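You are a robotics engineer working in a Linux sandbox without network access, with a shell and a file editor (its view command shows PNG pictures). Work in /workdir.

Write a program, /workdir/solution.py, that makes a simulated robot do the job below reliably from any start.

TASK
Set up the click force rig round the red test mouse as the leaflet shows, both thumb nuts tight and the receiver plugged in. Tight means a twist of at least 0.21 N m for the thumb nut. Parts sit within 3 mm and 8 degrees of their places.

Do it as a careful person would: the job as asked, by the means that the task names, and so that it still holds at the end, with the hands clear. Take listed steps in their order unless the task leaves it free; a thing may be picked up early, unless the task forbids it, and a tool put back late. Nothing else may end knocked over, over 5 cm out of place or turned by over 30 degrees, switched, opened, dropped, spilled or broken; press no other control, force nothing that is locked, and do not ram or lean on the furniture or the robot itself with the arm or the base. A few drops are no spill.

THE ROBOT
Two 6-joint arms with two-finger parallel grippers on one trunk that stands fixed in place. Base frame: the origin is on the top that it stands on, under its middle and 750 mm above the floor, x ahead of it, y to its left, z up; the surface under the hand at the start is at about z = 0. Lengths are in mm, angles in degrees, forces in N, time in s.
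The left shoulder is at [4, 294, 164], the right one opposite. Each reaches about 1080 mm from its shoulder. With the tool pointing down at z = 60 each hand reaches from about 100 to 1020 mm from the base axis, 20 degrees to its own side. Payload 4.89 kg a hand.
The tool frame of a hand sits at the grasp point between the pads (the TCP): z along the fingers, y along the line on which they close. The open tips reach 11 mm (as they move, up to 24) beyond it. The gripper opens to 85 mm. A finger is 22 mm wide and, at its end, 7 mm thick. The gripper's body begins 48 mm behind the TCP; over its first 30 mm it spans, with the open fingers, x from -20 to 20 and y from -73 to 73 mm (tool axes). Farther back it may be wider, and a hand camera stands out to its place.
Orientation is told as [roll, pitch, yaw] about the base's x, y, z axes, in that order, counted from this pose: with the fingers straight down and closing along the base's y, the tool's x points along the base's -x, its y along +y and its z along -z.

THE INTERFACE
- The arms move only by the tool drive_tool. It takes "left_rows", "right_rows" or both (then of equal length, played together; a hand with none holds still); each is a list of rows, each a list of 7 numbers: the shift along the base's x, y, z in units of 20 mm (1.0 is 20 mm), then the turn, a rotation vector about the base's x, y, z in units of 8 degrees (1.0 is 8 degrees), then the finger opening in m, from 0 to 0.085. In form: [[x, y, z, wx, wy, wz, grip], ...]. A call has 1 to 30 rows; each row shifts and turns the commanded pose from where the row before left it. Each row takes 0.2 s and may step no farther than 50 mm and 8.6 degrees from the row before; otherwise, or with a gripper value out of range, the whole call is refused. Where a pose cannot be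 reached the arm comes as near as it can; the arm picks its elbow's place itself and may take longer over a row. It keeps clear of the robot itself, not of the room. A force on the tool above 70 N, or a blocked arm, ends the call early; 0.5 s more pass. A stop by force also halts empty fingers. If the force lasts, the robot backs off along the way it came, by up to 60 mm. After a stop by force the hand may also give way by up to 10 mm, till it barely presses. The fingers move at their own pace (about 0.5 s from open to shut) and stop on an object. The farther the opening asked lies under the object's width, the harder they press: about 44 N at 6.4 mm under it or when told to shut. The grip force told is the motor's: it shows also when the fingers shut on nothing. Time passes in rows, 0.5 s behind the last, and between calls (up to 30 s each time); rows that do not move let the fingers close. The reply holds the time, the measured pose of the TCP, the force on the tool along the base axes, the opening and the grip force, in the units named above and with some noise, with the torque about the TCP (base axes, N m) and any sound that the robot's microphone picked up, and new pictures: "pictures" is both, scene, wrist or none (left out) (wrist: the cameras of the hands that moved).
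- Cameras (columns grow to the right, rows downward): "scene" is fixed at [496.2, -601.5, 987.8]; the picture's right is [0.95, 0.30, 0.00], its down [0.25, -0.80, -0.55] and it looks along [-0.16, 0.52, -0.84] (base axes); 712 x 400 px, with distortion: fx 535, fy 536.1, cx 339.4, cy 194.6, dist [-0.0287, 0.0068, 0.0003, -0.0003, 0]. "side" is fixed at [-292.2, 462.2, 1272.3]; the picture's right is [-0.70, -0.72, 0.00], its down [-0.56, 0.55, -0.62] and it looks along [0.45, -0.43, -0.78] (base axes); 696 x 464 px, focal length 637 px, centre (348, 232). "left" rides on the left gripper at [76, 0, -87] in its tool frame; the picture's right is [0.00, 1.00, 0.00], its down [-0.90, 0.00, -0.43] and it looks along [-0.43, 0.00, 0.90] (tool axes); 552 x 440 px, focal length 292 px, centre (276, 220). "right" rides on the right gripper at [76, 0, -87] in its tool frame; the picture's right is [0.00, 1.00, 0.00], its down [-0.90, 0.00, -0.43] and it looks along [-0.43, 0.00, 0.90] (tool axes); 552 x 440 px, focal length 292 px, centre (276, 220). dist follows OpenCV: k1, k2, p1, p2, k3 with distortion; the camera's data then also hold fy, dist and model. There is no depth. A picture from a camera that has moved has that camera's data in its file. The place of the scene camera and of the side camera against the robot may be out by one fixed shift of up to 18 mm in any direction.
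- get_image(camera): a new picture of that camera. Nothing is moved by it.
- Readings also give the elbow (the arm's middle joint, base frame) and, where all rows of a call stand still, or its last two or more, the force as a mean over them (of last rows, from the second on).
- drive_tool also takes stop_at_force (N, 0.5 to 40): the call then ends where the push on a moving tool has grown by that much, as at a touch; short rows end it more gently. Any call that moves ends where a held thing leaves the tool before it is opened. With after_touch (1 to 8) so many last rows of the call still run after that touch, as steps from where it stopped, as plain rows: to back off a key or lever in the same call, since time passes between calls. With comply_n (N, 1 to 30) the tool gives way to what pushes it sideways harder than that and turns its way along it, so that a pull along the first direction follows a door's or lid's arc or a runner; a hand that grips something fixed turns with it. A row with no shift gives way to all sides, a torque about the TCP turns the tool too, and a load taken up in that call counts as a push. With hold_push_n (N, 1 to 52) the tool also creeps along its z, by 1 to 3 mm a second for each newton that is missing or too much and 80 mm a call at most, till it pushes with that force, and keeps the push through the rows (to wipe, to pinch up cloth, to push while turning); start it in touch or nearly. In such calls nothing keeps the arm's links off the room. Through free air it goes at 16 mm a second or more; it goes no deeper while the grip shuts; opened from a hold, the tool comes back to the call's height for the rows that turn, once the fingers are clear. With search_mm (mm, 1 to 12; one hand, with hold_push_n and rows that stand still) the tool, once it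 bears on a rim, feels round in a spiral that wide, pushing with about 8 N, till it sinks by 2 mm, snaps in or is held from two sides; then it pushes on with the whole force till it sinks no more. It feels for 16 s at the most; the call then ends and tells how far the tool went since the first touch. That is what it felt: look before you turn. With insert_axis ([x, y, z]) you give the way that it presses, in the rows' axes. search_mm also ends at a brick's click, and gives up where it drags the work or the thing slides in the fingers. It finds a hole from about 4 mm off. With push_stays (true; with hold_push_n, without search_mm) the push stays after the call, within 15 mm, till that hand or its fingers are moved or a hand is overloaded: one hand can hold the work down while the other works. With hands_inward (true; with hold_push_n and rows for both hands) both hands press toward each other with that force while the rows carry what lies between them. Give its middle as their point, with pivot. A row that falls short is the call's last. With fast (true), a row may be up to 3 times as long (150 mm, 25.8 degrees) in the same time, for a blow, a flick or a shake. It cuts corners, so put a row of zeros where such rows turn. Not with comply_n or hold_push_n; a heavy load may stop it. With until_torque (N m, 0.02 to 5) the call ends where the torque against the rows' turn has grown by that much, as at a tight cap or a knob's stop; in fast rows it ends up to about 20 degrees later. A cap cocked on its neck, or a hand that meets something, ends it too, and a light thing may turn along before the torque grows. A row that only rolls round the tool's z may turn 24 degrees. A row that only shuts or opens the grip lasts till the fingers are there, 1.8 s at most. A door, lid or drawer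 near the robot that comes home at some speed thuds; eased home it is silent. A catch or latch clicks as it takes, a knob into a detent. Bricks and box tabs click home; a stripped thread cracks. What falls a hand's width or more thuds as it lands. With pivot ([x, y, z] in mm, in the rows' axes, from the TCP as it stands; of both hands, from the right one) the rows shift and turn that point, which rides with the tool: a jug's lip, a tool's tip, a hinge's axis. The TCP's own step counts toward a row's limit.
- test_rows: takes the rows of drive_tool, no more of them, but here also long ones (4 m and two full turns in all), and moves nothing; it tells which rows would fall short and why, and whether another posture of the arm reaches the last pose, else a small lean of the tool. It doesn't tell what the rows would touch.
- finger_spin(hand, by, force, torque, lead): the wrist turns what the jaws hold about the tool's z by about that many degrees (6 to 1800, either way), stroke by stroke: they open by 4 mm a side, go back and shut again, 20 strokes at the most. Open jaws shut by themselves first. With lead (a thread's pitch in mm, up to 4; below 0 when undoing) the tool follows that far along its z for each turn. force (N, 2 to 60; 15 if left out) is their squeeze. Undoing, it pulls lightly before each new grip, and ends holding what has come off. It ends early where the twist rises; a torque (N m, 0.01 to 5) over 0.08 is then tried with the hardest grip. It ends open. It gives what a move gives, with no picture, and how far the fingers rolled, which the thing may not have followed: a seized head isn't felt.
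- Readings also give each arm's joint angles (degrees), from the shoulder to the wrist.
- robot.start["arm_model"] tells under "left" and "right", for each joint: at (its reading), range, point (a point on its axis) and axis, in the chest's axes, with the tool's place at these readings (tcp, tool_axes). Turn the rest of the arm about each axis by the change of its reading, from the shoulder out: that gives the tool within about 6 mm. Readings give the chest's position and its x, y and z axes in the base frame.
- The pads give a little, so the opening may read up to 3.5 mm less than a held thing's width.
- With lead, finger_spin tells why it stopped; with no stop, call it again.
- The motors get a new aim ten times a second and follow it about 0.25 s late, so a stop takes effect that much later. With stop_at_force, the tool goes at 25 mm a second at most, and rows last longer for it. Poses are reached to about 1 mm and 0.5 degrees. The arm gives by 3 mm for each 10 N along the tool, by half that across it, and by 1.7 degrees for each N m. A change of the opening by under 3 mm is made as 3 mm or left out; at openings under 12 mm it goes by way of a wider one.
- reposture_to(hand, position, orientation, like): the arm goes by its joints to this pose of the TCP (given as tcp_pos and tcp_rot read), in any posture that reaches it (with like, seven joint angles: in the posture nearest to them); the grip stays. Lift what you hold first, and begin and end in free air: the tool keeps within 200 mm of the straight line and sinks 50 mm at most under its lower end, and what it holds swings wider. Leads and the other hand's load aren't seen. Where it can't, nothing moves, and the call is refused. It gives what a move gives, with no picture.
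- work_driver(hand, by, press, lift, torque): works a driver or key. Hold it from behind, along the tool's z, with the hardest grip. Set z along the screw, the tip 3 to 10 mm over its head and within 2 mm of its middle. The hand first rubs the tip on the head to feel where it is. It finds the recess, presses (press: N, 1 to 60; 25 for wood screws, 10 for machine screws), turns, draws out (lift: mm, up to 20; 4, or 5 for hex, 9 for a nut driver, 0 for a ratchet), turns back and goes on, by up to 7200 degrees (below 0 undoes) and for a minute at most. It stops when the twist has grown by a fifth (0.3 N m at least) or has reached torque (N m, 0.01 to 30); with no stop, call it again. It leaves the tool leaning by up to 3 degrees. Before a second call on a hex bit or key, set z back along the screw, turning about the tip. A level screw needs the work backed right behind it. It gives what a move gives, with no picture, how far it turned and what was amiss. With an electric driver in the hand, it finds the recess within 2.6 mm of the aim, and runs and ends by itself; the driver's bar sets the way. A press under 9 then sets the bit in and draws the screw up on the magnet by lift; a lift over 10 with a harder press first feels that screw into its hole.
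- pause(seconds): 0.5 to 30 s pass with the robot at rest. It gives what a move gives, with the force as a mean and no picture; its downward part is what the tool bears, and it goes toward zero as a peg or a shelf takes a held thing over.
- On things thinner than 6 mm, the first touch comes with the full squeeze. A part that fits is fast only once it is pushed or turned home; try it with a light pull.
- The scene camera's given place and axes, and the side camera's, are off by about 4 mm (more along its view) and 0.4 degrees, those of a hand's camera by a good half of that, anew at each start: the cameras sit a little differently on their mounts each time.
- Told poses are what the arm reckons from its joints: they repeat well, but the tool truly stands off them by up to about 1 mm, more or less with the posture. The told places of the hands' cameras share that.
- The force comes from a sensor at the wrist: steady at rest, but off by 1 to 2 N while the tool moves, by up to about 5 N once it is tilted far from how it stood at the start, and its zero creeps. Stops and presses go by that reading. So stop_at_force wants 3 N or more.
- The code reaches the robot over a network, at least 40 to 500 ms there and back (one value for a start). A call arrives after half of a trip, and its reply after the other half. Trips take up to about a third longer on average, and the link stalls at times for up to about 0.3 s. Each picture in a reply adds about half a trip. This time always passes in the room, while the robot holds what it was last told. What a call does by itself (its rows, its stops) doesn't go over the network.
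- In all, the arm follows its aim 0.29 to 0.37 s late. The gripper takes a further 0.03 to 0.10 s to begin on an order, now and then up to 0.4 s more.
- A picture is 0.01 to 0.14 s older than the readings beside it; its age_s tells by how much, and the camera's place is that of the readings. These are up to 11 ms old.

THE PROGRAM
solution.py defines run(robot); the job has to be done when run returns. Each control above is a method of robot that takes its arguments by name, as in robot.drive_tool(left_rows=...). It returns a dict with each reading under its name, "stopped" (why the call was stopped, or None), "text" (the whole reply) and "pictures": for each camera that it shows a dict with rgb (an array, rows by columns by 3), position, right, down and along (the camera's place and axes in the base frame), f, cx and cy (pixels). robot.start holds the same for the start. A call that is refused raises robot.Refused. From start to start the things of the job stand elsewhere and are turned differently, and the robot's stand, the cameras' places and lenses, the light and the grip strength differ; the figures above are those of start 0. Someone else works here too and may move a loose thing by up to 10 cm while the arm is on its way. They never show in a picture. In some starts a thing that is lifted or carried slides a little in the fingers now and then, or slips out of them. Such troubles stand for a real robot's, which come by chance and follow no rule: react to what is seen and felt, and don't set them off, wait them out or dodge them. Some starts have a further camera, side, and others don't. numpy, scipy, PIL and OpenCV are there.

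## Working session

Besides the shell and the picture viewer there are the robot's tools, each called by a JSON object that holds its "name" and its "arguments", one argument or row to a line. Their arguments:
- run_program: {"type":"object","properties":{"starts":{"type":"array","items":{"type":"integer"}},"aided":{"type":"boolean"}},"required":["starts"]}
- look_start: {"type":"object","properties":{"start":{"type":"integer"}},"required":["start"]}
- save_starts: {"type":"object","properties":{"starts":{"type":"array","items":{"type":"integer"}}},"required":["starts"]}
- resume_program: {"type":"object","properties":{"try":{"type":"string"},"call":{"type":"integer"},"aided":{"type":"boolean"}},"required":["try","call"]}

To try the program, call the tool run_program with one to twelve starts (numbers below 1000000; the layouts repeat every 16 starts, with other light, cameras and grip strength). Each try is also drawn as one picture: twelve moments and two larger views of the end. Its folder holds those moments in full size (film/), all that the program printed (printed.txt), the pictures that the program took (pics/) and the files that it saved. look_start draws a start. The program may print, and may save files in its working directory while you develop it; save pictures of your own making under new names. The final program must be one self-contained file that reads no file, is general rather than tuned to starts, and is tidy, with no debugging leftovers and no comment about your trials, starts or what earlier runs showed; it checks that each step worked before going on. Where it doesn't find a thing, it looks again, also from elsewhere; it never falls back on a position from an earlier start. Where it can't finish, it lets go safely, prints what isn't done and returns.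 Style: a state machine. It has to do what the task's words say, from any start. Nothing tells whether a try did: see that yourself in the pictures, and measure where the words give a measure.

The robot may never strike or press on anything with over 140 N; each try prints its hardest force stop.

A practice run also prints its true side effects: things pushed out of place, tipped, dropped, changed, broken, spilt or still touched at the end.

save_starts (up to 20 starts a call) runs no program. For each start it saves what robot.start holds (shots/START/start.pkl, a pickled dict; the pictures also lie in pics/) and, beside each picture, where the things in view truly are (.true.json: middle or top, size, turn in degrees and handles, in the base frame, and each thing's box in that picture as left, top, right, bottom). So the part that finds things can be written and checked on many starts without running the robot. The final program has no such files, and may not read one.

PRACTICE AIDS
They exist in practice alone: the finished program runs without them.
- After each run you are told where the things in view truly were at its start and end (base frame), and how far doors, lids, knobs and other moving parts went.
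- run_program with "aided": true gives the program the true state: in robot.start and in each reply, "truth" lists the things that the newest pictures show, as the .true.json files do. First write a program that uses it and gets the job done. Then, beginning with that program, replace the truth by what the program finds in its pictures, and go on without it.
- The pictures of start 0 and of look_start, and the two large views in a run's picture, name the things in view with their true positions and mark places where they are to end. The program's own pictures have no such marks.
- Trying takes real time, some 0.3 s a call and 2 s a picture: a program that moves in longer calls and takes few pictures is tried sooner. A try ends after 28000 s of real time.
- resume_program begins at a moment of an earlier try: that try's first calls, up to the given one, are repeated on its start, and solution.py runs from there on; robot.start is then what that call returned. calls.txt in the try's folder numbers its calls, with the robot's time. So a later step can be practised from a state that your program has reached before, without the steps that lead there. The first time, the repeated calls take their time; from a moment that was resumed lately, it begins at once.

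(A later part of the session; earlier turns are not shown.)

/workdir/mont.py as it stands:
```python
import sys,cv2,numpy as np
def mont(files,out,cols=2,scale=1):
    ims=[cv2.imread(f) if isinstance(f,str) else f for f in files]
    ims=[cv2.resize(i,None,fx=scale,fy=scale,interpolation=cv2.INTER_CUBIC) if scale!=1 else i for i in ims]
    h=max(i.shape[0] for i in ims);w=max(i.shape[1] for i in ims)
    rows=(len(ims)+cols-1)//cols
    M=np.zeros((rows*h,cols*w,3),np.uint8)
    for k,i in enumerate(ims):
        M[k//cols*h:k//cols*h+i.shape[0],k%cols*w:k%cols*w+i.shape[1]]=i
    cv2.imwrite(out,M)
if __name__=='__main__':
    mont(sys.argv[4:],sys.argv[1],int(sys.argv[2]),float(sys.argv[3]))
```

View /workdir/v/a.png

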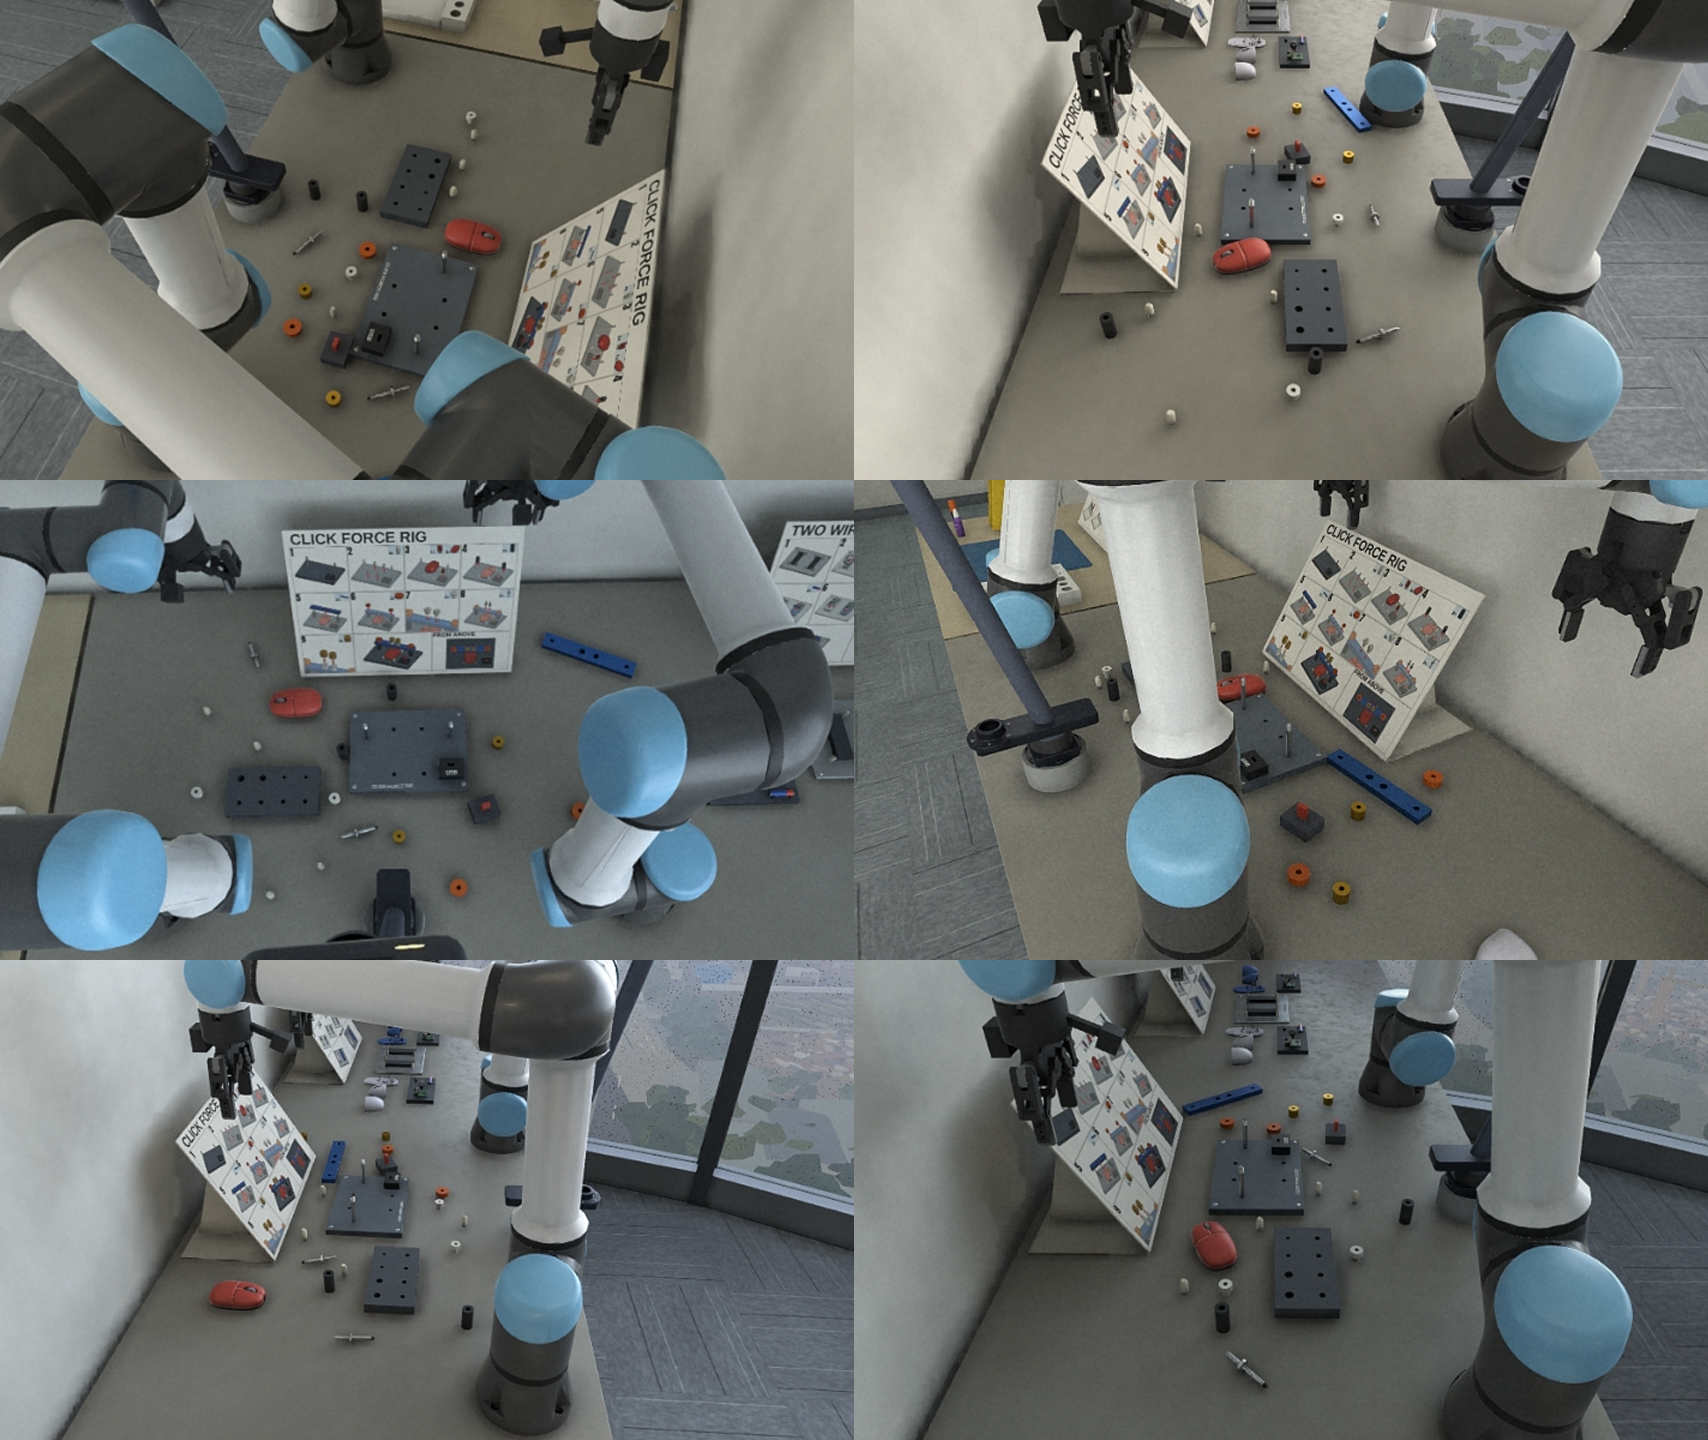

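View /workdir/v/b.png

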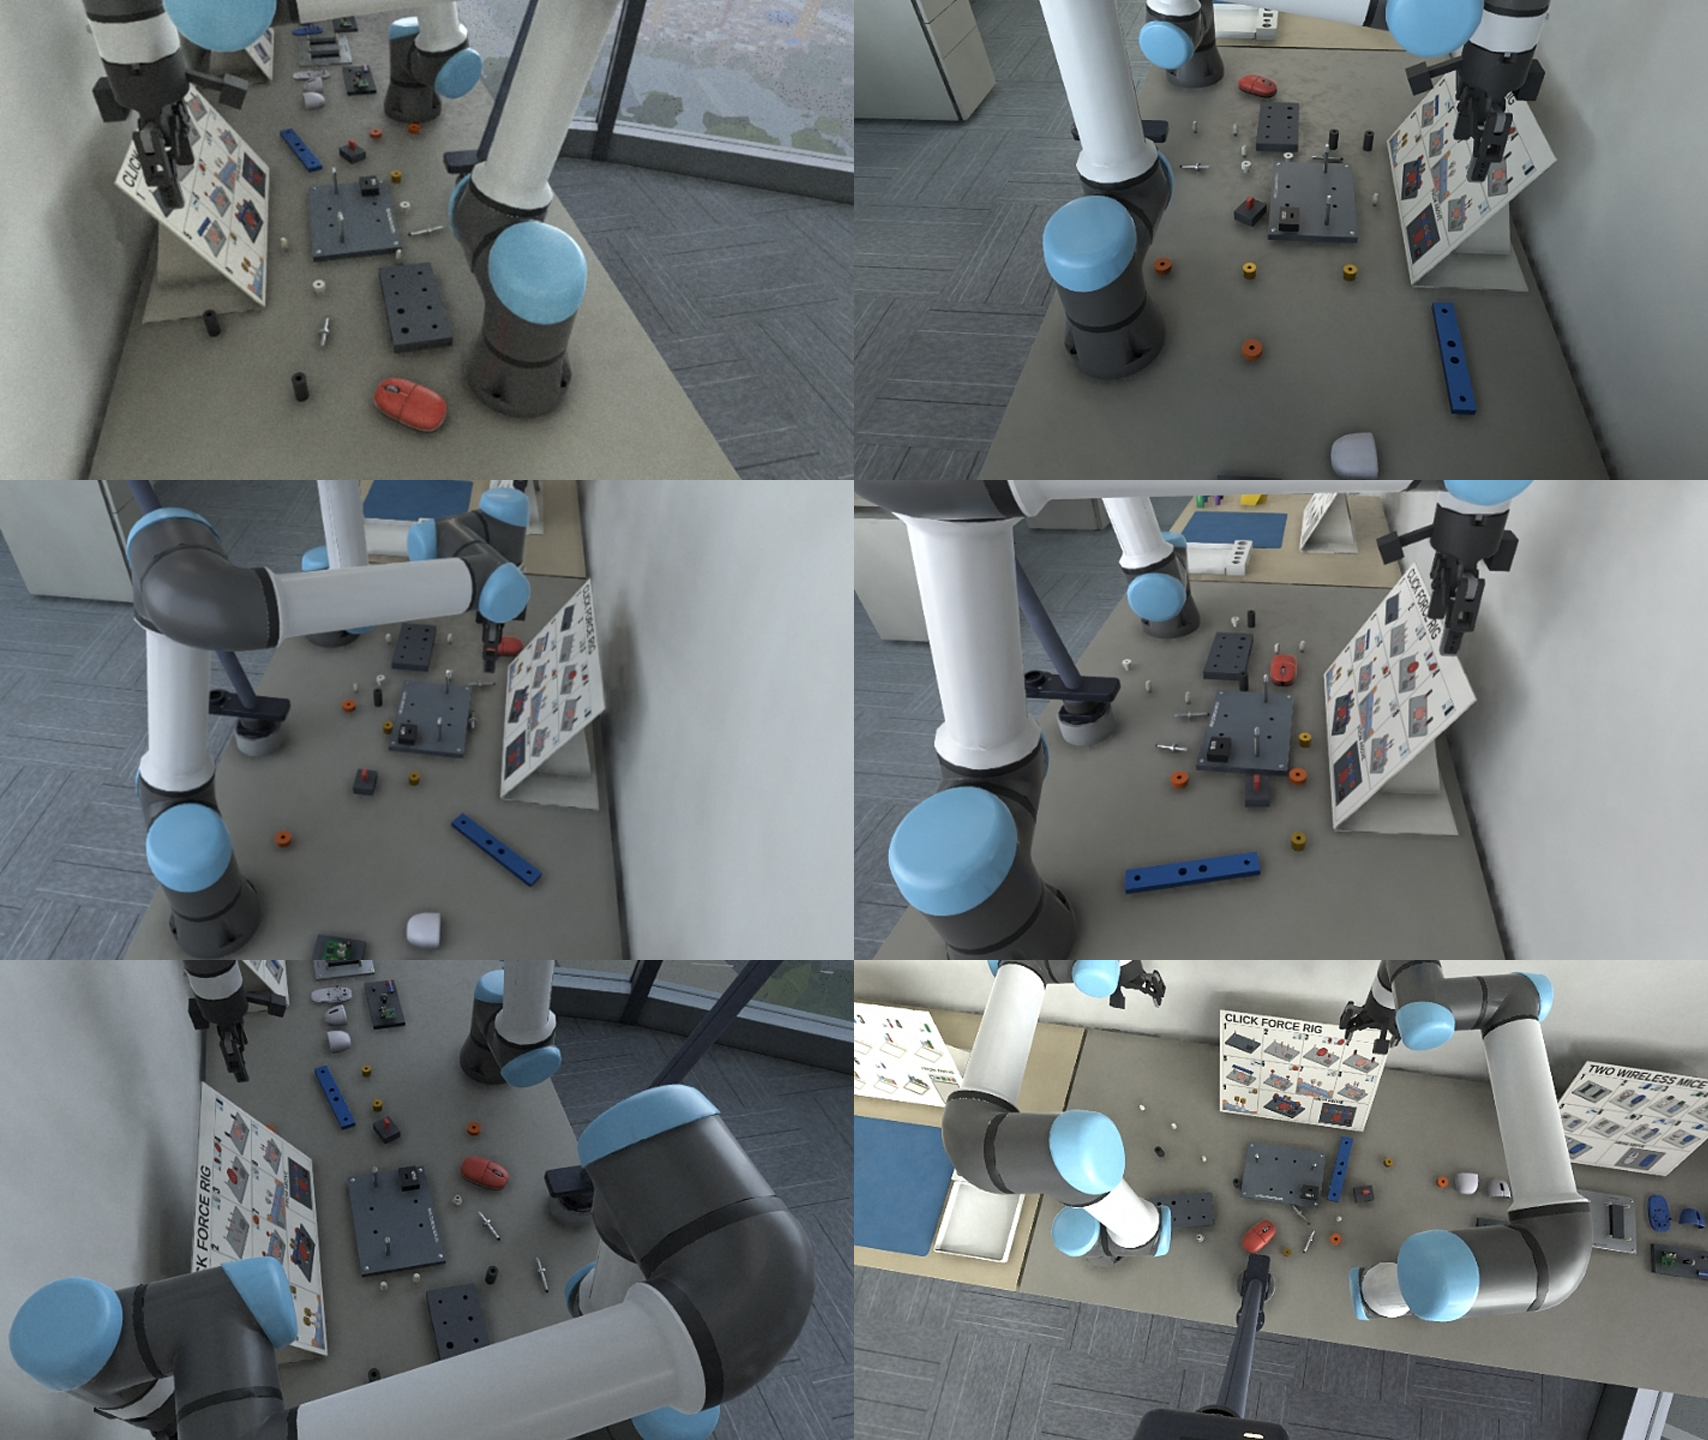

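View /workdir/v/c.png

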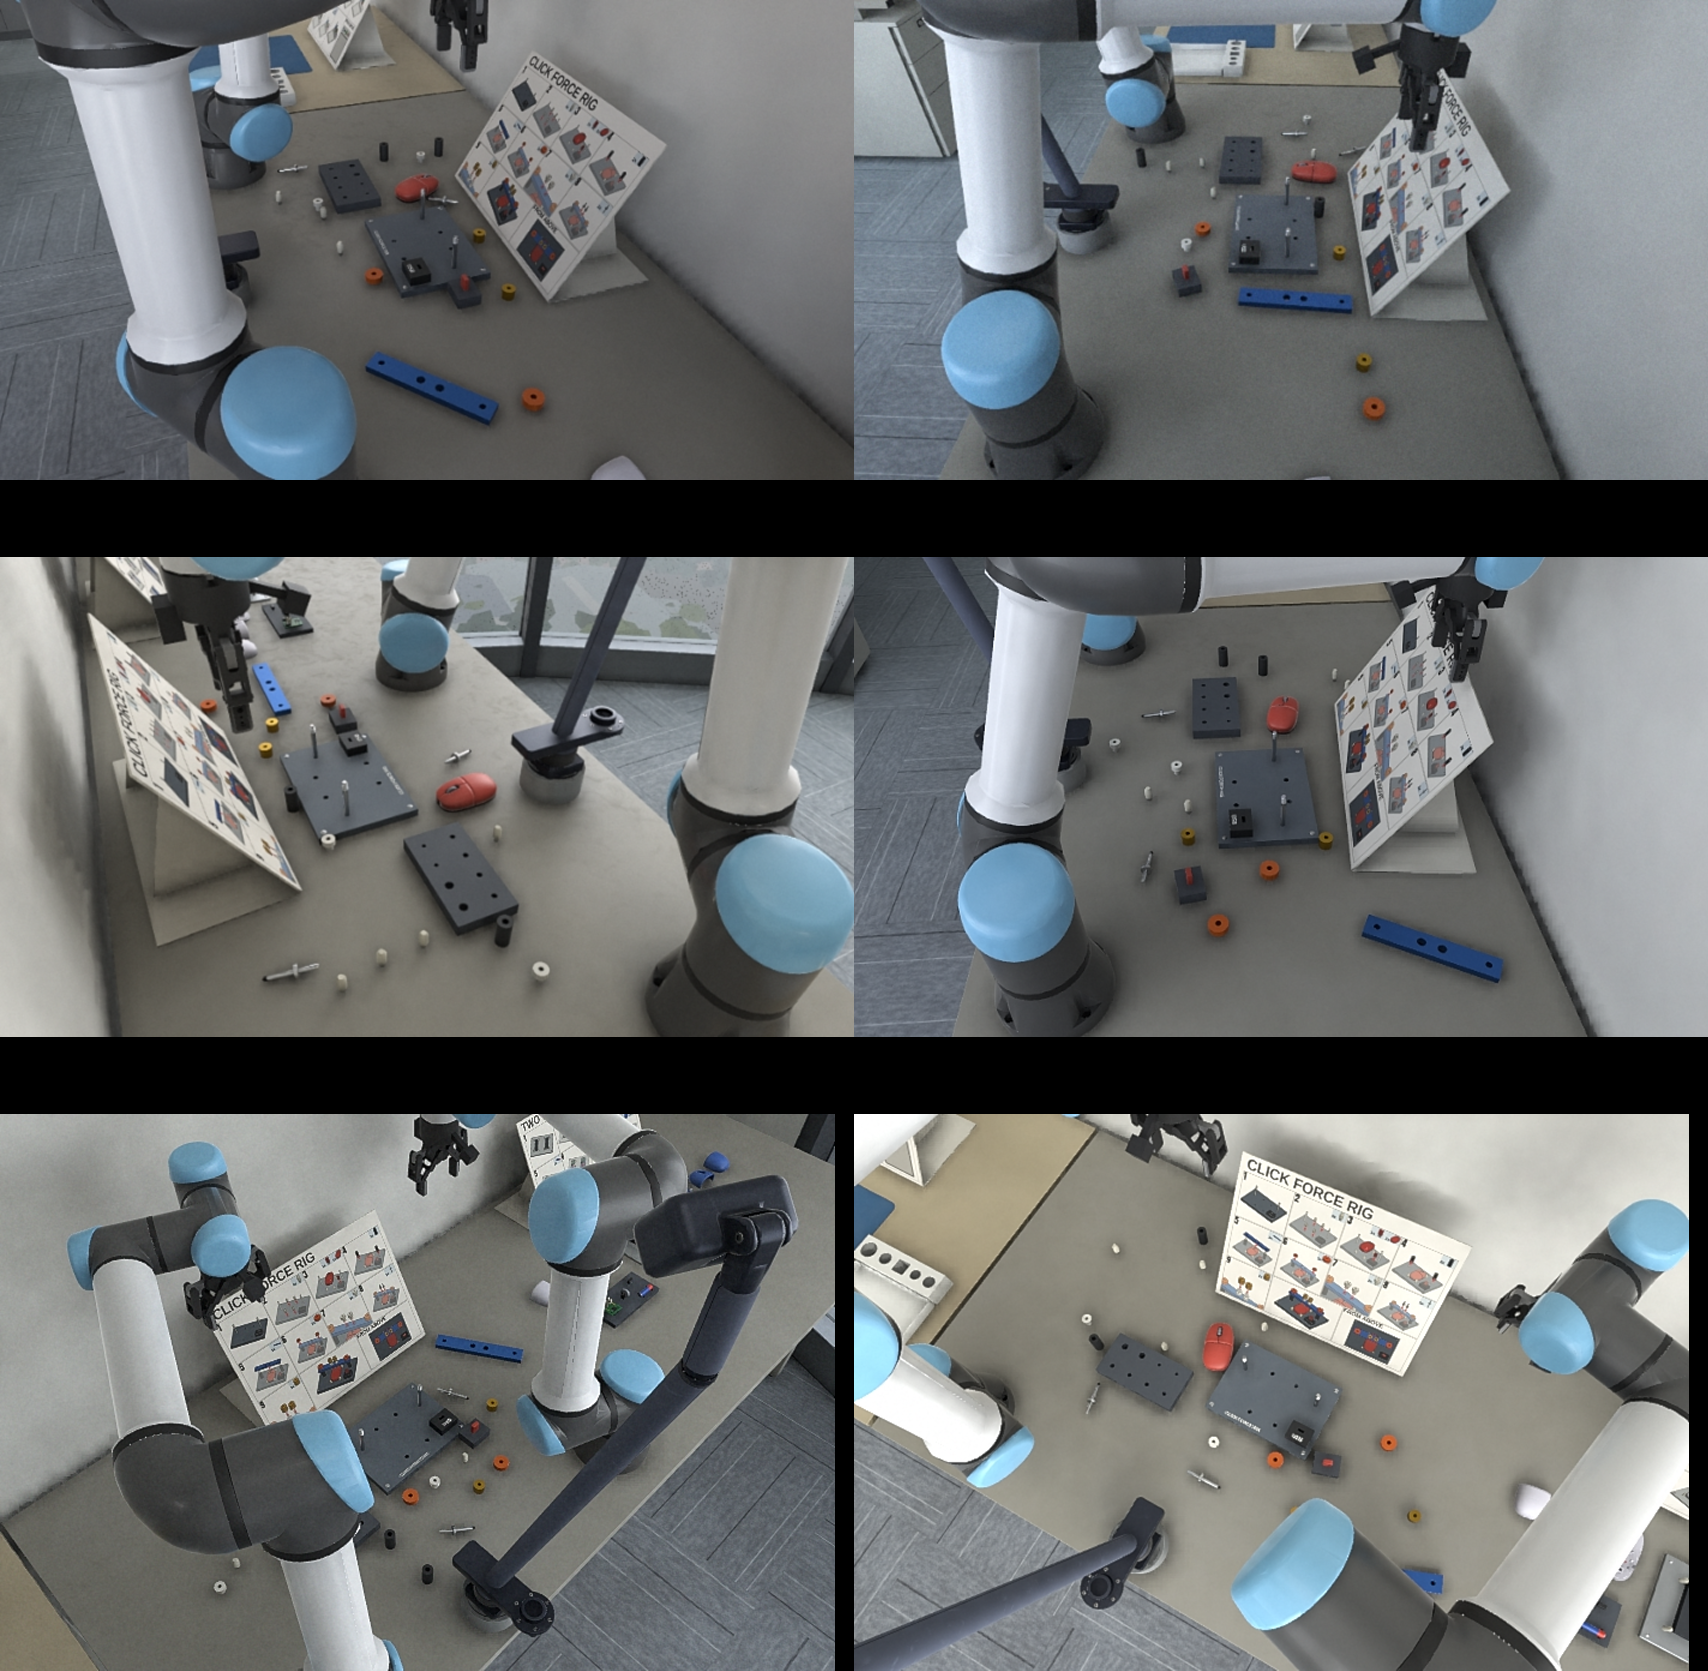

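```bash
cd /workdir; python3 -c "
import json,glob,pickle
for s in range(16):
    T={}
    for f in glob.glob(f'shots/{s}/pics/*.true.json'):
        for t in json.load(open(f))['things']:
            T[(t['name'],tuple(t.get('centre',t.get('top',[]))))]=t
    d=pickle.load(open(f'shots/{s}/start.pkl','rb'))
    print(s,len(T),d['left_tcp_pos'],d['left_tcp_rot'],d['right_tcp_pos'],d['right_tcp_rot'],d['chest position'],[ (k,p['f'],p['rgb'].shape[:2]) for k,p in d['pictures'].items()])
    print('   ',' | '.join('%s %d,%d y%d t%d'%(k[0].split()[-1],k[1][0],k[1][1],t['yaw'],t['tilt']) for k,t in sorted(T.items())))
"
```

```text
0 16 [558.7, 52.2, 351.0] [-0.1, 0.1, 0.0] [613.7, -483.2, 304.4] [0.0, 0.0, 0.0] [0.2, -0.1, 164.0] [('scene', 535.0, (400, 712)), ('right', 291.5, (440, 552)), ('left', 291.5, (440, 552)), ('side', 637.4, (464, 696))]
    bridge 409,-414 y-148 t0 | bush 233,-100 y-131 t0 | bush 342,316 y-45 t0 | pin 231,-180 y-77 t0 | pin 357,119 y-136 t0 | pin 358,187 y-51 t0 | pin 360,269 y97 t0 | plunger 135,-60 y147 t81 | plunger 360,-282 y119 t81 | receiver 260,-238 y-89 t0 | mouse 416,35 y-90 t0 | weight 169,-155 y152 t0 | weight 283,-317 y-82 t0 | spacer 108,45 y165 t0 | spacer 202,45 y65 t0 | nut 244,-46 y11 t0
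1 16 [533.7, 173.4, 370.0] [0.0, 0.0, 0.0] [547.0, -413.5, 302.2] [0.0, 0.0, 0.0] [0.0, 0.0, 163.8] [('scene', 462.9, (400, 712)), ('right', 291.5, (440, 552)), ('left', 291.5, (440, 552)), ('side', 488.1, (464, 696))]
    bridge 167,-419 y-70 t0 | bush 227,-22 y123 t0 | bush 323,331 y91 t0 | pin 349,163 y-44 t0 | pin 481,8 y-85 t0 | pin 488,369 y83 t0 | pin 542,189 y64 t0 | plunger 157,-41 y-177 t81 | plunger 191,231 y-74 t81 | receiver 292,-229 y-72 t0 | mouse 401,69 y-68 t0 | weight 185,-221 y-4 t0 | weight 284,-414 y-106 t0 | spacer 290,285 y-98 t0 | spacer 599,223 y47 t0 | nut 386,-314 y83 t0
2 16 [479.9, 290.8, 316.4] [0.0, 0.0, 0.0] [586.5, -196.5, 332.5] [0.0, 0.1, 0.0] [-0.1, -0.0, 163.8] [('scene', 538.2, (400, 712)), ('right', 291.5, (440, 552)), ('left', 291.5, (440, 552)), ('side', 572.1, (464, 696))]
    bridge 506,-399 y67 t0 | bush 218,107 y19 t0 | bush 235,361 y-173 t0 | pin 49,215 y-43 t0 | pin 98,129 y-65 t0 | pin 323,255 y157 t0 | pin 398,358 y-57 t0 | plunger 157,62 y-164 t81 | plunger 523,277 y-66 t81 | receiver 193,-165 y-74 t0 | mouse 412,187 y2 t0 | weight 145,-9 y11 t0 | weight 320,-201 y108 t0 | spacer 307,93 y-117 t0 | spacer 427,-1 y-135 t0 | nut 184,-339 y-76 t0
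3 16 [625.6, 150.2, 278.6] [0.0, 0.0, 0.0] [539.7, -484.5, 316.3] [0.0, -0.1, 0.1] [0.0, -0.1, 164.1] [('scene', 514.6, (400, 712)), ('right', 291.5, (440, 552)), ('left', 291.5, (440, 552)), ('side', 637.4, (464, 696))]
    bridge 424,-275 y-79 t0 | bush 158,249 y37 t0 | bush 268,337 y81 t0 | pin 131,214 y89 t0 | pin 141,76 y-21 t0 | pin 423,313 y7 t0 | pin 441,106 y-110 t0 | plunger 70,151 y32 t81 | plunger 167,-146 y-53 t81 | receiver 278,-293 y-73 t0 | mouse 363,68 y82 t0 | weight 255,-424 y77 t0 | weight 362,-314 y-75 t0 | spacer 145,167 y-1 t0 | spacer 378,158 y-152 t0 | nut 507,-312 y109 t0
4 16 [532.0, 177.2, 371.4] [0.0, 0.0, 0.0] [533.1, -310.8, 305.1] [0.0, -0.1, 0.1] [-0.0, -0.2, 164.2] [('scene', 538.2, (400, 712)), ('right', 291.5, (440, 552)), ('left', 291.5, (440, 552)), ('side', 569.0, (464, 696))]
    bridge 472,-268 y91 t0 | bush 169,66 y-162 t0 | bush 207,-85 y180 t0 | pin 152,-21 y67 t0 | pin 381,160 y86 t0 | pin 472,-114 y-132 t0 | pin 480,53 y-12 t0 | plunger 337,326 y100 t81 | plunger 437,122 y-80 t81 | receiver 340,-246 y-65 t0 | mouse 564,242 y88 t0 | weight 357,-402 y141 t0 | weight 575,-381 y-80 t0 | spacer 147,275 y139 t0 | spacer 402,200 y118 t0 | nut 202,-139 y77 t0
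5 16 [595.9, 176.7, 272.1] [0.0, 0.0, 0.0] [496.3, -261.5, 326.8] [0.0, 0.0, 0.0] [-0.1, -0.1, 164.0] [('scene', 488.4, (400, 712)), ('right', 291.5, (440, 552)), ('left', 291.5, (440, 552)), ('side', 615.0, (464, 696))]
    bridge 442,-374 y-146 t0 | bush 205,136 y-2 t0 | bush 400,209 y-55 t0 | pin 191,-2 y80 t0 | pin 253,-25 y-175 t0 | pin 353,72 y105 t0 | pin 459,211 y-10 t0 | plunger 248,-137 y55 t81 | plunger 365,346 y49 t81 | receiver 206,-219 y-95 t0 | mouse 425,117 y-155 t0 | weight 209,-367 y138 t0 | weight 288,-311 y-147 t0 | spacer 112,44 y170 t0 | spacer 399,273 y37 t0 | nut 427,-261 y117 t0
6 16 [471.9, 304.7, 311.6] [0.0, -0.1, 0.1] [557.4, -62.5, 289.5] [0.0, 0.0, 0.0] [-0.1, -0.2, 164.1] [('scene', 464.6, (400, 712)), ('right', 291.5, (440, 552)), ('left', 291.5, (440, 552)), ('side', 564.0, (464, 696))]
    bridge 354,-259 y-70 t0 | bush 155,13 y10 t0 | bush 333,208 y139 t0 | pin 43,123 y29 t0 | pin 49,61 y-22 t0 | pin 190,158 y-31 t0 | pin 390,90 y106 t0 | plunger 127,86 y-91 t81 | plunger 330,299 y169 t81 | receiver 236,-214 y-61 t0 | mouse 224,452 y-127 t0 | weight -1,-75 y112 t0 | weight 154,-102 y155 t0 | spacer 368,406 y67 t0 | spacer 500,266 y178 t0 | nut 79,-302 y-22 t0
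7 16 [590.5, 214.9, 307.6] [0.0, 0.0, 0.1] [542.9, -326.6, 297.4] [0.0, 0.0, 0.0] [-0.1, -0.0, 164.0] [('scene', 488.9, (400, 712)), ('right', 291.5, (440, 552)), ('left', 291.5, (440, 552)), ('side', 637.4, (464, 696))]
    bridge 566,-427 y90 t0 | bush 225,11 y-126 t0 | bush 310,44 y53 t0 | pin 101,147 y-4 t0 | pin 191,141 y-21 t0 | pin 218,60 y124 t0 | pin 479,-84 y-115 t0 | plunger 120,10 y77 t81 | plunger 392,55 y-77 t81 | receiver 244,-126 y-120 t0 | mouse 227,344 y-120 t0 | weight 254,-278 y-72 t0 | weight 422,-272 y-136 t0 | spacer 405,108 y-14 t0 | spacer 479,106 y84 t0 | nut 106,-275 y65 t0
8 16 [506.3, 617.9, 303.7] [0.0, 0.0, 0.0] [474.0, 22.6, 275.4] [0.0, 0.0, 0.0] [0.2, 0.1, 163.9] [('scene', 538.2, (400, 712)), ('right', 291.5, (440, 552)), ('left', 291.5, (440, 552)), ('side', 558.9, (464, 696))]
    bridge 518,-213 y143 t0 | bush 225,224 y-125 t0 | pin 173,186 y22 t0 | pin 216,384 y-83 t0 | pin 371,408 y55 t0 | pin 388,262 y6 t0 | plunger 452,124 y2 t81 | plunger 463,249 y-66 t81 | receiver 251,-93 y-91 t0 | mouse 506,401 y98 t0 | weight 269,69 y-71 t0 | weight 347,-69 y-16 t0 | spacer 232,152 y-14 t0 | spacer 438,518 y114 t0 | nut 128,-253 y-82 t0 | nut 169,126 y50 t0
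9 16 [483.5, 360.2, 369.8] [0.0, 0.0, 0.0] [580.6, -121.9, 321.6] [0.0, -0.1, 0.0] [-0.0, -0.0, 164.1] [('scene', 420.1, (400, 712)), ('right', 291.5, (440, 552)), ('left', 291.5, (440, 552)), ('side', 425.5, (464, 696))]
    bridge 268,-298 y15 t0 | bush 13,207 y-106 t0 | bush 227,425 y-10 t0 | pin 86,126 y5 t0 | pin 177,95 y-54 t0 | pin 343,299 y-33 t0 | pin 401,314 y-11 t0 | plunger 175,-46 y77 t81 | plunger 195,51 y-69 t81 | receiver 343,-138 y-83 t0 | mouse 363,221 y-179 t0 | weight 416,-232 y-97 t0 | weight 418,-4 y86 t0 | spacer 268,426 y100 t0 | spacer 283,156 y-167 t0 | nut 209,-124 y-113 t0
10 16 [654.1, 343.9, 299.1] [0.0, 0.0, 0.0] [589.7, -243.8, 273.8] [0.0, 0.0, 0.0] [0.1, -0.0, 164.0] [('scene', 470.6, (400, 712)), ('right', 291.5, (440, 552)), ('left', 291.5, (440, 552)), ('side', 607.1, (464, 696))]
    bridge 442,-371 y-77 t0 | bush 229,-48 y-110 t180 | pin 278,329 y101 t0 | pin 335,352 y99 t0 | pin 342,106 y-165 t0 | pin 404,111 y-102 t0 | plunger 110,138 y3 t81 | plunger 181,20 y25 t81 | receiver 340,-250 y-68 t0 | mouse 160,-101 y54 t0 | weight 349,-323 y-161 t0 | weight 359,-433 y-112 t0 | spacer 206,127 y110 t0 | spacer 444,271 y-163 t0 | nut 153,-220 y57 t0 | nut 595,-291 y-13 t0
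11 16 [618.6, 377.5, 272.4] [0.0, 0.0, 0.0] [535.6, -167.8, 362.8] [0.0, 0.0, 0.0] [-0.1, -0.1, 163.9] [('scene', 353.7, (400, 712)), ('right', 291.5, (440, 552)), ('left', 291.5, (440, 552)), ('side', 469.4, (464, 696))]
    bridge 352,-187 y174 t0 | bush 101,171 y118 t180 | bush 217,411 y107 t0 | pin 207,-196 y140 t0 | pin 321,198 y-47 t0 | pin 403,300 y141 t0 | pin 446,403 y94 t0 | plunger 135,-125 y73 t81 | plunger 204,-95 y143 t81 | receiver 289,-258 y-74 t0 | mouse 129,12 y-129 t0 | weight 97,-69 y174 t0 | weight 389,-319 y67 t0 | spacer 264,94 y-42 t0 | spacer 321,324 y2 t0 | nut 355,-475 y-37 t0
12 16 [584.8, 476.3, 270.5] [0.0, 0.0, 0.0] [387.6, -10.2, 369.5] [-0.1, 0.0, 0.1] [-0.1, -0.0, 164.1] [('scene', 507.5, (400, 712)), ('right', 291.5, (440, 552)), ('left', 291.5, (440, 552)), ('side', 637.4, (464, 696))]
    bridge 257,-280 y132 t0 | bush 209,214 y73 t0 | bush 468,333 y-128 t0 | pin 140,258 y-60 t0 | pin 211,174 y-99 t0 | pin 215,56 y-77 t0 | pin 576,297 y124 t0 | plunger 188,377 y70 t81 | plunger 449,156 y-133 t81 | receiver 378,-118 y-91 t0 | mouse 416,211 y-67 t0 | weight 447,-140 y113 t0 | weight 467,18 y-96 t0 | spacer 393,367 y-113 t0 | spacer 517,350 y100 t0 | nut 380,-348 y-137 t0
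13 16 [470.1, 305.3, 330.0] [0.0, 0.1, 0.0] [554.2, -87.4, 297.5] [0.0, 0.0, 0.1] [0.1, -0.1, 164.0] [('scene', 455.9, (400, 712)), ('right', 291.5, (440, 552)), ('left', 291.5, (440, 552)), ('side', 609.5, (464, 696))]
    bridge 398,-158 y-4 t0 | bush 198,-30 y61 t0 | bush 440,457 y-18 t0 | pin 125,225 y-32 t0 | pin 198,246 y31 t0 | pin 234,131 y170 t0 | pin 449,288 y82 t0 | plunger 407,392 y76 t81 | plunger 542,317 y109 t81 | receiver 210,-122 y-68 t0 | mouse 448,220 y82 t0 | weight 482,-41 y134 t0 | weight 499,-285 y-56 t0 | spacer 58,253 y-35 t0 | spacer 451,83 y149 t0 | nut 504,-363 y128 t0
14 16 [474.5, 17.1, 294.5] [0.0, 0.0, 0.1] [454.5, -445.8, 316.3] [-0.1, 0.1, 0.2] [-0.1, 0.0, 164.1] [('scene', 511.8, (400, 712)), ('right', 291.5, (440, 552)), ('left', 291.5, (440, 552)), ('side', 576.8, (464, 696))]
    bridge 346,-470 y-90 t0 | bush 218,299 y63 t0 | bush 379,-9 y-34 t0 | pin 148,77 y-111 t0 | pin 326,201 y-128 t0 | pin 384,205 y143 t0 | pin 440,218 y-167 t0 | plunger 109,-119 y110 t81 | plunger 490,175 y-102 t81 | receiver 254,-298 y-93 t0 | mouse 143,-27 y-88 t0 | weight 377,-337 y90 t0 | weight 407,-267 y65 t0 | spacer 231,234 y-148 t0 | spacer 403,-114 y-171 t0 | nut 472,-449 y-174 t0
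15 16 [550.3, 354.6, 322.1] [0.0, 0.0, 0.0] [622.5, -93.1, 278.4] [0.0, 0.0, 0.0] [0.0, 0.1, 163.8] [('scene', 538.2, (400, 712)), ('right', 291.5, (440, 552)), ('left', 291.5, (440, 552)), ('side', 479.8, (464, 696))]
    bridge 568,-396 y-27 t0 | bush 98,64 y-5 t0 | bush 212,-6 y-91 t0 | pin 166,-71 y-23 t0 | pin 233,-107 y-18 t0 | pin 536,252 y40 t0 | pin 556,211 y-59 t0 | plunger 170,-223 y-6 t81 | plunger 173,157 y84 t81 | receiver 236,-265 y-81 t0 | mouse 416,134 y-15 t0 | weight 232,-169 y167 t0 | weight 450,-194 y17 t0 | spacer 306,332 y-88 t0 | spacer 389,291 y48 t0 | nut 356,-246 y-142 t0
```

{"name": "look_start", "arguments": {
  "start": 2
}}

```text
clock: 0.0
left_tcp_pos: [479.9, 290.8, 316.4]
left_tcp_rot: [0.0, 0.0, 0.0]
left_force: [0.0, 0.0, 0.0]
left_torque: [0.0, 0.0, 0.0]
left_finger_gap: 85.2
left_finger_force: 0.1
left_joint angles: [-0.7, -9.9, 0.0, 103.4, 93.6, 90.0, -0.7]
left_elbow: [-13.1, 411.9, 583.0]
right_tcp_pos: [586.5, -196.5, 332.5]
right_tcp_rot: [0.0, 0.1, 0.0]
right_force: [0.0, 0.0, 0.0]
right_torque: [0.0, 0.0, 0.0]
right_finger_gap: 85.2
right_finger_force: 0.1
right_joint angles: [9.4, 8.7, 0.0, 82.7, 91.4, 90.0, 9.4]
right_elbow: [122.1, -403.0, 584.2]
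chest position: [-0.1, -0.0, 163.8]
chest axes: [[1.0, 0.0, 0.0], [0.0, 1.0, 0.0], [0.0, 0.0, 1.0]]
pictures: runs/002_start2/pics/000_scene.png, runs/002_start2/pics/000_right.png, runs/002_start2/pics/000_left.png, runs/002_start2/pics/000_side.png
```

```bash
cd /workdir; python3 mont.py v/a.png 1 2 runs/002_start2/pics/000_scene.png; cat shots/2/pics/000_scene.true.json | head -c 600; ls runs
```

```text
{"time_s": 0.0, "things": [{"name": "locating pin", "centre": [49.0, 215.0, 14.0], "size": [12.0, 12.0, 28.0], "yaw": -43.0, "tilt": 0, "foot_top_z": [0.0, 29.0], "box": [222, 342, 229, 349]}, {"name": "locating pin", "centre": [398.0, 358.0, 14.0], "size": [12.0, 12.0, 28.0], "yaw": -57.0, "tilt": 0, "foot_top_z": [0.0, 29.0], "box": [169, 189, 176, 196]}, {"name": "locating pin", "centre": [98.0, 129.0, 14.0], "size": [12.0, 12.0, 28.0], "yaw": -65.0, "tilt": 0, "foot_top_z": [0.0, 29.0], "box": [264, 318, 271, 325]}, {"name": "locating pin", "centre": [323.0, 255.0, 14.0], "size": [12.0, 12002_start2
```

View /workdir/v/a.png

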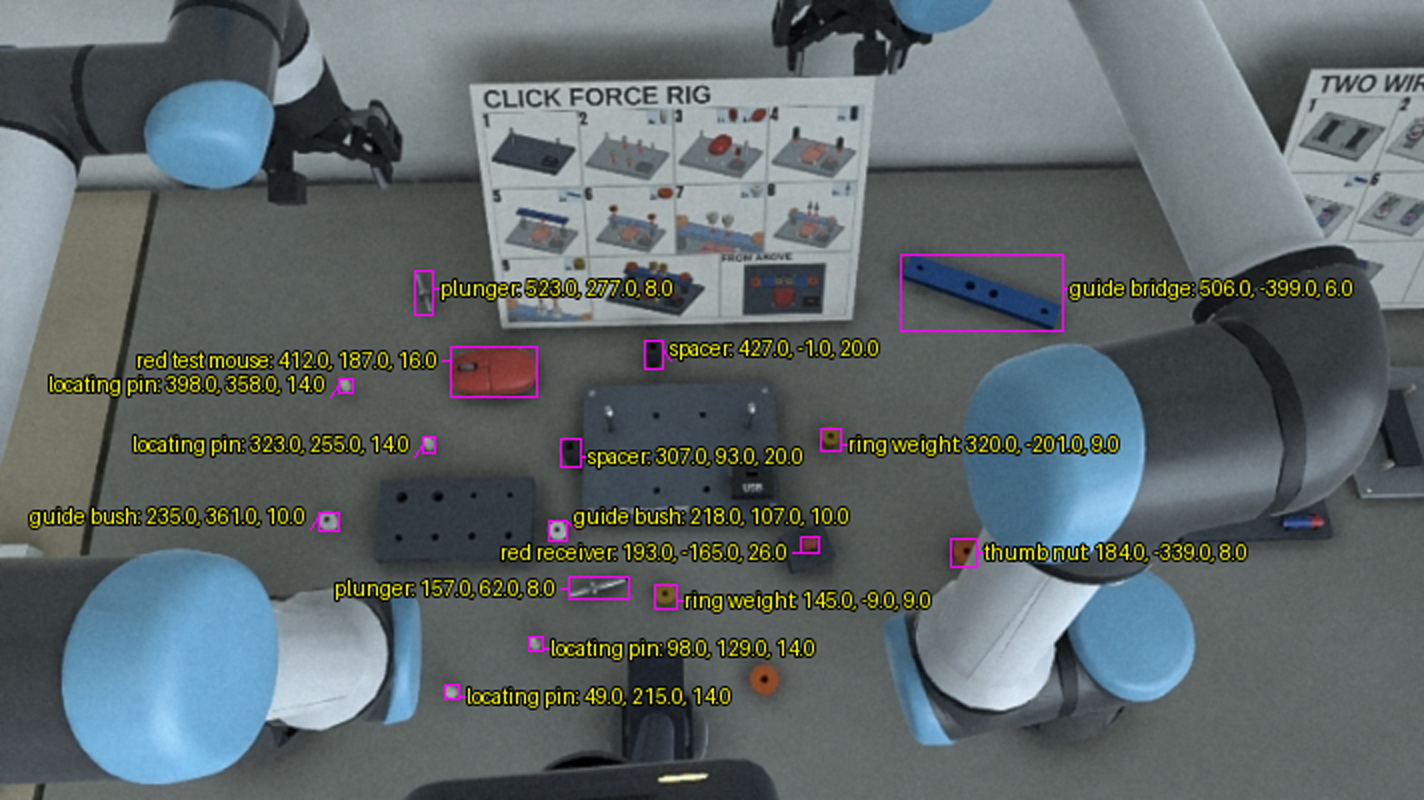

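```bash
cd /workdir; cat > xlib.py <<'E'
import numpy as np, cv2, pickle, json
from scipy.spatial.transform import Rotation as Rot
R0=np.diag([-1.,1.,-1.])
def rpy2R(rpy): return Rot.from_euler('xyz',rpy,degrees=True).as_matrix()@R0
def Rax(a,deg): return Rot.from_rotvec(np.array(a,float)/np.linalg.norm(a)*np.radians(deg)).as_matrix()
class Arm:
    def __init__(s,robot,name):
        s.r=robot;s.n=name;s.upd(robot.start);s.grip=min(85,robot.start[name+'_finger_gap'])
        s.cp=s.p.copy();s.cR=s.R.copy();s.log=[]
    def upd(s,d):
        s.d=d;s.p=np.array(d[s.n+'_tcp_pos']);s.R=rpy2R(d[s.n+'_tcp_rot']);s.gap=d[s.n+'_finger_gap'];s.F=np.array(d[s.n+'_force'])
    def rows(s,p=None,R=None,grip=None,step=40,n=None):
        p=s.cp if p is None else np.array(p,float);R=s.cR if R is None else R
        if grip is not None:s.grip=grip
        dp=p-s.cp;w=np.degrees(Rot.from_matrix(R@s.cR.T).as_rotvec())
        n=max(n or 1,int(np.ceil(max(np.linalg.norm(dp)/step,np.linalg.norm(w)/8))))
        s.cp=p;s.cR=R
        return [[*(dp/n/20).tolist(),*(w/n/8).tolist(),s.grip/1000]]*n
    def go(s,p=None,R=None,grip=None,step=40,n=None,hold=0,pic=False,**kw):
        rows=s.rows(p,R,grip,step,n)+[[0,0,0,0,0,0,s.grip/1000]]*hold
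        while rows:
            a,rows=rows[:30],rows[30:]
            k=dict(kw)
            if pic and not rows:k['pictures']='wrist' if pic is True else pic
            d=s.r.drive_tool(**{s.n+'_rows':a},**k);s.upd(d)
            if d['stopped']:
                print('STOP',d['stopped']);s.cp=s.p.copy();s.cR=s.R.copy();break
        print(s.n,'t',d['clock'],'cmd',s.cp.round(1),'at',s.p,d[s.n+'_tcp_rot'],'gap',s.gap,d[s.n+'_finger_force'],'F',s.F,'J',d[s.n+'_joint angles'])
        if pic: LOG.append(d)
        return d
LOG=[]
def save(): pickle.dump(LOG,open('log.pkl','wb'))
E
cat > x1.py <<'E'
def run(robot):
    L=Arm(robot,'left');R=Arm(robot,'right')
    R.go([450,-450,330])
    L.go([330,290,330])
    d=L.go([330,-30,300],rpy2R([0,-25,0]),hold=2,pic=True)
    print(d['text']);print(d.get('truth'))
    for x,z in [(490,210),(460,150),(430,110)]:
        for y in ([90,0,-70,-150] if x!=460 else [-150,-70,0,90]):
            L.go([x,y,z],rpy2R([0,-25,0]),hold=2,pic=True)
    L.go([330,-30,200],rpy2R([0,0,0]),hold=2,pic=True)
    for p in [(330,-30,110),(230,220,80),(157,62,50),(218,107,50),(98,129,60),(145,-9,50),(193,-165,70),(412,187,70),(307,93,80)]:
        L.go([p[0],p[1],120])
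        d=L.go(p,hold=2,pic=True);print(d.get('truth'))
    save()
E
cat xlib.py x1.py > solution.py
```

```text
(no output)
```

{"name": "run_program", "arguments": {
  "starts": [2],
  "aided": true
}}

```text
start 2: the program ran to its end; ended at 60 s after 34 calls; force stops 0; side effects: none; picture: runs/003_start2/film.png
truly, at the start (base frame, mm): locating pin middle [49.0, 215.0, 14.0], turned -43.0 degrees; locating pin middle [398.0, 358.0, 14.0], turned -57.0 degrees; locating pin middle [98.0, 129.0, 14.0], turned -65.0 degrees; locating pin middle [323.0, 255.0, 14.0], turned 157.0 degrees; red test mouse middle [412.0, 187.0, 16.0], turned 2.0 degrees; guide bridge middle [506.0, -399.0, 6.0], turned 67.0 degrees; spacer middle [427.0, -1.0, 20.0], turned -135.0 degrees; guide bush middle [218.0, 107.0, 10.0], turned 19.0 degrees; plunger middle [157.0, 62.0, 8.0], turned -164.0 degrees; ring weight middle [320.0, -201.0, 9.0], turned 108.0 degrees; spacer middle [307.0, 93.0, 20.0], turned -117.0 degrees; guide bush middle [235.0, 361.0, 10.0], turned -173.0 degrees; plunger middle [523.0, 277.0, 8.0], turned -66.0 degrees; ring weight middle [145.0, -9.0, 9.0], turned 11.0 degrees; red receiver middle [193.0, -165.0, 26.0], turned -74.0 degrees; thumb nut middle [184.0, -339.0, 8.0], turned -76.0 degrees
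truly, at the end (base frame, mm): locating pin middle [49.0, 215.0, 14.0], turned -43.0 degrees; locating pin middle [398.0, 358.0, 14.0], turned -57.0 degrees; locating pin middle [98.0, 129.0, 14.0], turned -65.0 degrees; locating pin middle [323.0, 255.0, 14.0], turned 157.0 degrees; red test mouse middle [412.0, 187.0, 16.0], turned 2.0 degrees; guide bridge middle [506.0, -399.0, 6.0], turned 67.0 degrees; spacer middle [427.0, -1.0, 20.0], turned -135.0 degrees; guide bush middle [218.0, 107.0, 10.0], turned 19.0 degrees; plunger middle [157.0, 62.0, 8.0], turned -164.0 degrees; ring weight middle [320.0, -201.0, 9.0], turned 108.0 degrees; spacer middle [307.0, 93.0, 20.0], turned -117.0 degrees; guide bush middle [235.0, 361.0, 10.0], turned -173.0 degrees; plunger middle [523.0, 277.0, 8.0], turned -66.0 degrees; ring weight middle [145.0, -9.0, 9.0], turned 11.0 degrees; red receiver middle [193.0, -165.0, 26.0], turned -74.0 degrees; thumb nut middle [184.0, -339.0, 8.0], turned -76.0 degrees
op_z': [0.0, 15.0]}]
left t 58.3 cmd [307.  93. 120.] at [306.6  92.3 119.8] [0.2, -0.3, -0.1] gap 85.2 0.0 F [ 0.   0.5 -0.5] J [34.2, -4.4, 0.0, 129.7, 125.4, 90.3, 34.1]
left t 59.6 cmd [307.  93.  80.] at [306.9  92.4  79.2] [0.0, -0.1, -0.1] gap 85.2 0.1 F [ 0.  -0.1 -0.3] J [34.0, 0.2, 0.0, 132.9, 133.1, 90.1, 33.9]
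[{'name': 'locating pin', 'centre': [49.0, 215.0, 14.0], 'size': [12.0, 12.0, 28.0], 'yaw': -43.0, 'tilt': 0, 'foot_top_z': [0.0, 29.0]}, {'name': 'locating pin', 'centre': [398.0, 358.0, 14.0], 'size': [12.0, 12.0, 28.0], 'yaw': -57.0, 'tilt': 0, 'foot_top_z': [0.0, 29.0]}, {'name': 'locating pin', 'centre': [98.0, 129.0, 14.0], 'size': [12.0, 12.0, 28.0], 'yaw': -65.0, 'tilt': 0, 'foot_top_z': [0.0, 29.0]}, {'name': 'locating pin', 'centre': [323.0, 255.0, 14.0], 'size': [12.0, 12.0, 28.0], 'yaw': 157.0, 'tilt': 0, 'foot_top_z': [0.0, 29.0]}, {'name': 'red test mouse', 'centre': [412.0, 187.0, 16.0], 'size': [56.0, 100.0, 32.0], 'yaw': 2.0, 'tilt': 0, 'foot_top_z': [0.0, 32.0]}, {'name': 'guide bridge', 'centre': [506.0, -399.0, 6.0], 'size': [190.0, 32.0, 12.0], 'yaw': 67.0, 'tilt': 0, 'foot_top_z': [0.0, 12.0]}, {'name': 'spacer', 'centre': [427.0, -1.0, 20.0], 'size': [20.0, 20.0, 40.0], 'yaw': -135.0, 'tilt': 0, 'foot_top_z': [0.0, 40.0]}, {'name': 'guide bush', 'centre': [218.0, 107.0, 10.0], 'size': [19.0, 19.0, 20.0], 'yaw': 19.0, 'tilt': 0, 'foot_top_z': [0.0, 20.0]}, {'name': 'plunger', 'centre': [157.0, 62.0, 8.0], 'size': [18.0, 18.0, 69.0], 'yaw': -164.0, 'tilt': 81, 'foot_top_z': [-8.0, 24.0]}, {'name': 'ring weight', 'centre': [320.0, -201.0, 9.0], 'size': [22.0, 22.0, 18.0], 'yaw': 108.0, 'tilt': 0, 'foot_top_z': [0.0, 18.0]}, {'name': 'spacer', 'centre': [307.0, 93.0, 20.0], 'size': [20.0, 20.0, 40.0], 'yaw': -117.0, 'tilt': 0, 'foot_top_z': [0.0, 40.0]}, {'name': 'guide bush', 'centre': [235.0, 361.0, 10.0], 'size': [19.0, 19.0, 20.0], 'yaw': -173.0, 'tilt': 0, 'foot_top_z': [0.0, 20.0]}, {'name': 'plunger', 'centre': [523.0, 277.0, 8.0], 'size': [18.0, 18.0, 69.0], 'yaw': -66.0, 'tilt': 81, 'foot_top_z': [-8.0, 24.0]}, {'name': 'ring weight', 'centre':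 [145.0, -9.0, 9.0], 'size': [22.0, 22.0, 18.0], 'yaw': 11.0, 'tilt': 0, 'foot_top_z': [0.0, 18.0]}, {'name': 'red receiver', 'centre': [193.0, -165.0, 26.0], 'size': [16.0, 8.0, 33.0], 'yaw': -74.0, 'tilt': 0, 'foot_top_z': [9.0, 42.0]}, {'name': 'thumb nut', 'centre': [184.0, -339.0, 8.0], 'size': [30.0, 30.0, 15.0], 'yaw': -76.0, 'tilt': 0, 'foot_top_z': [0.0, 15.0]}]
```

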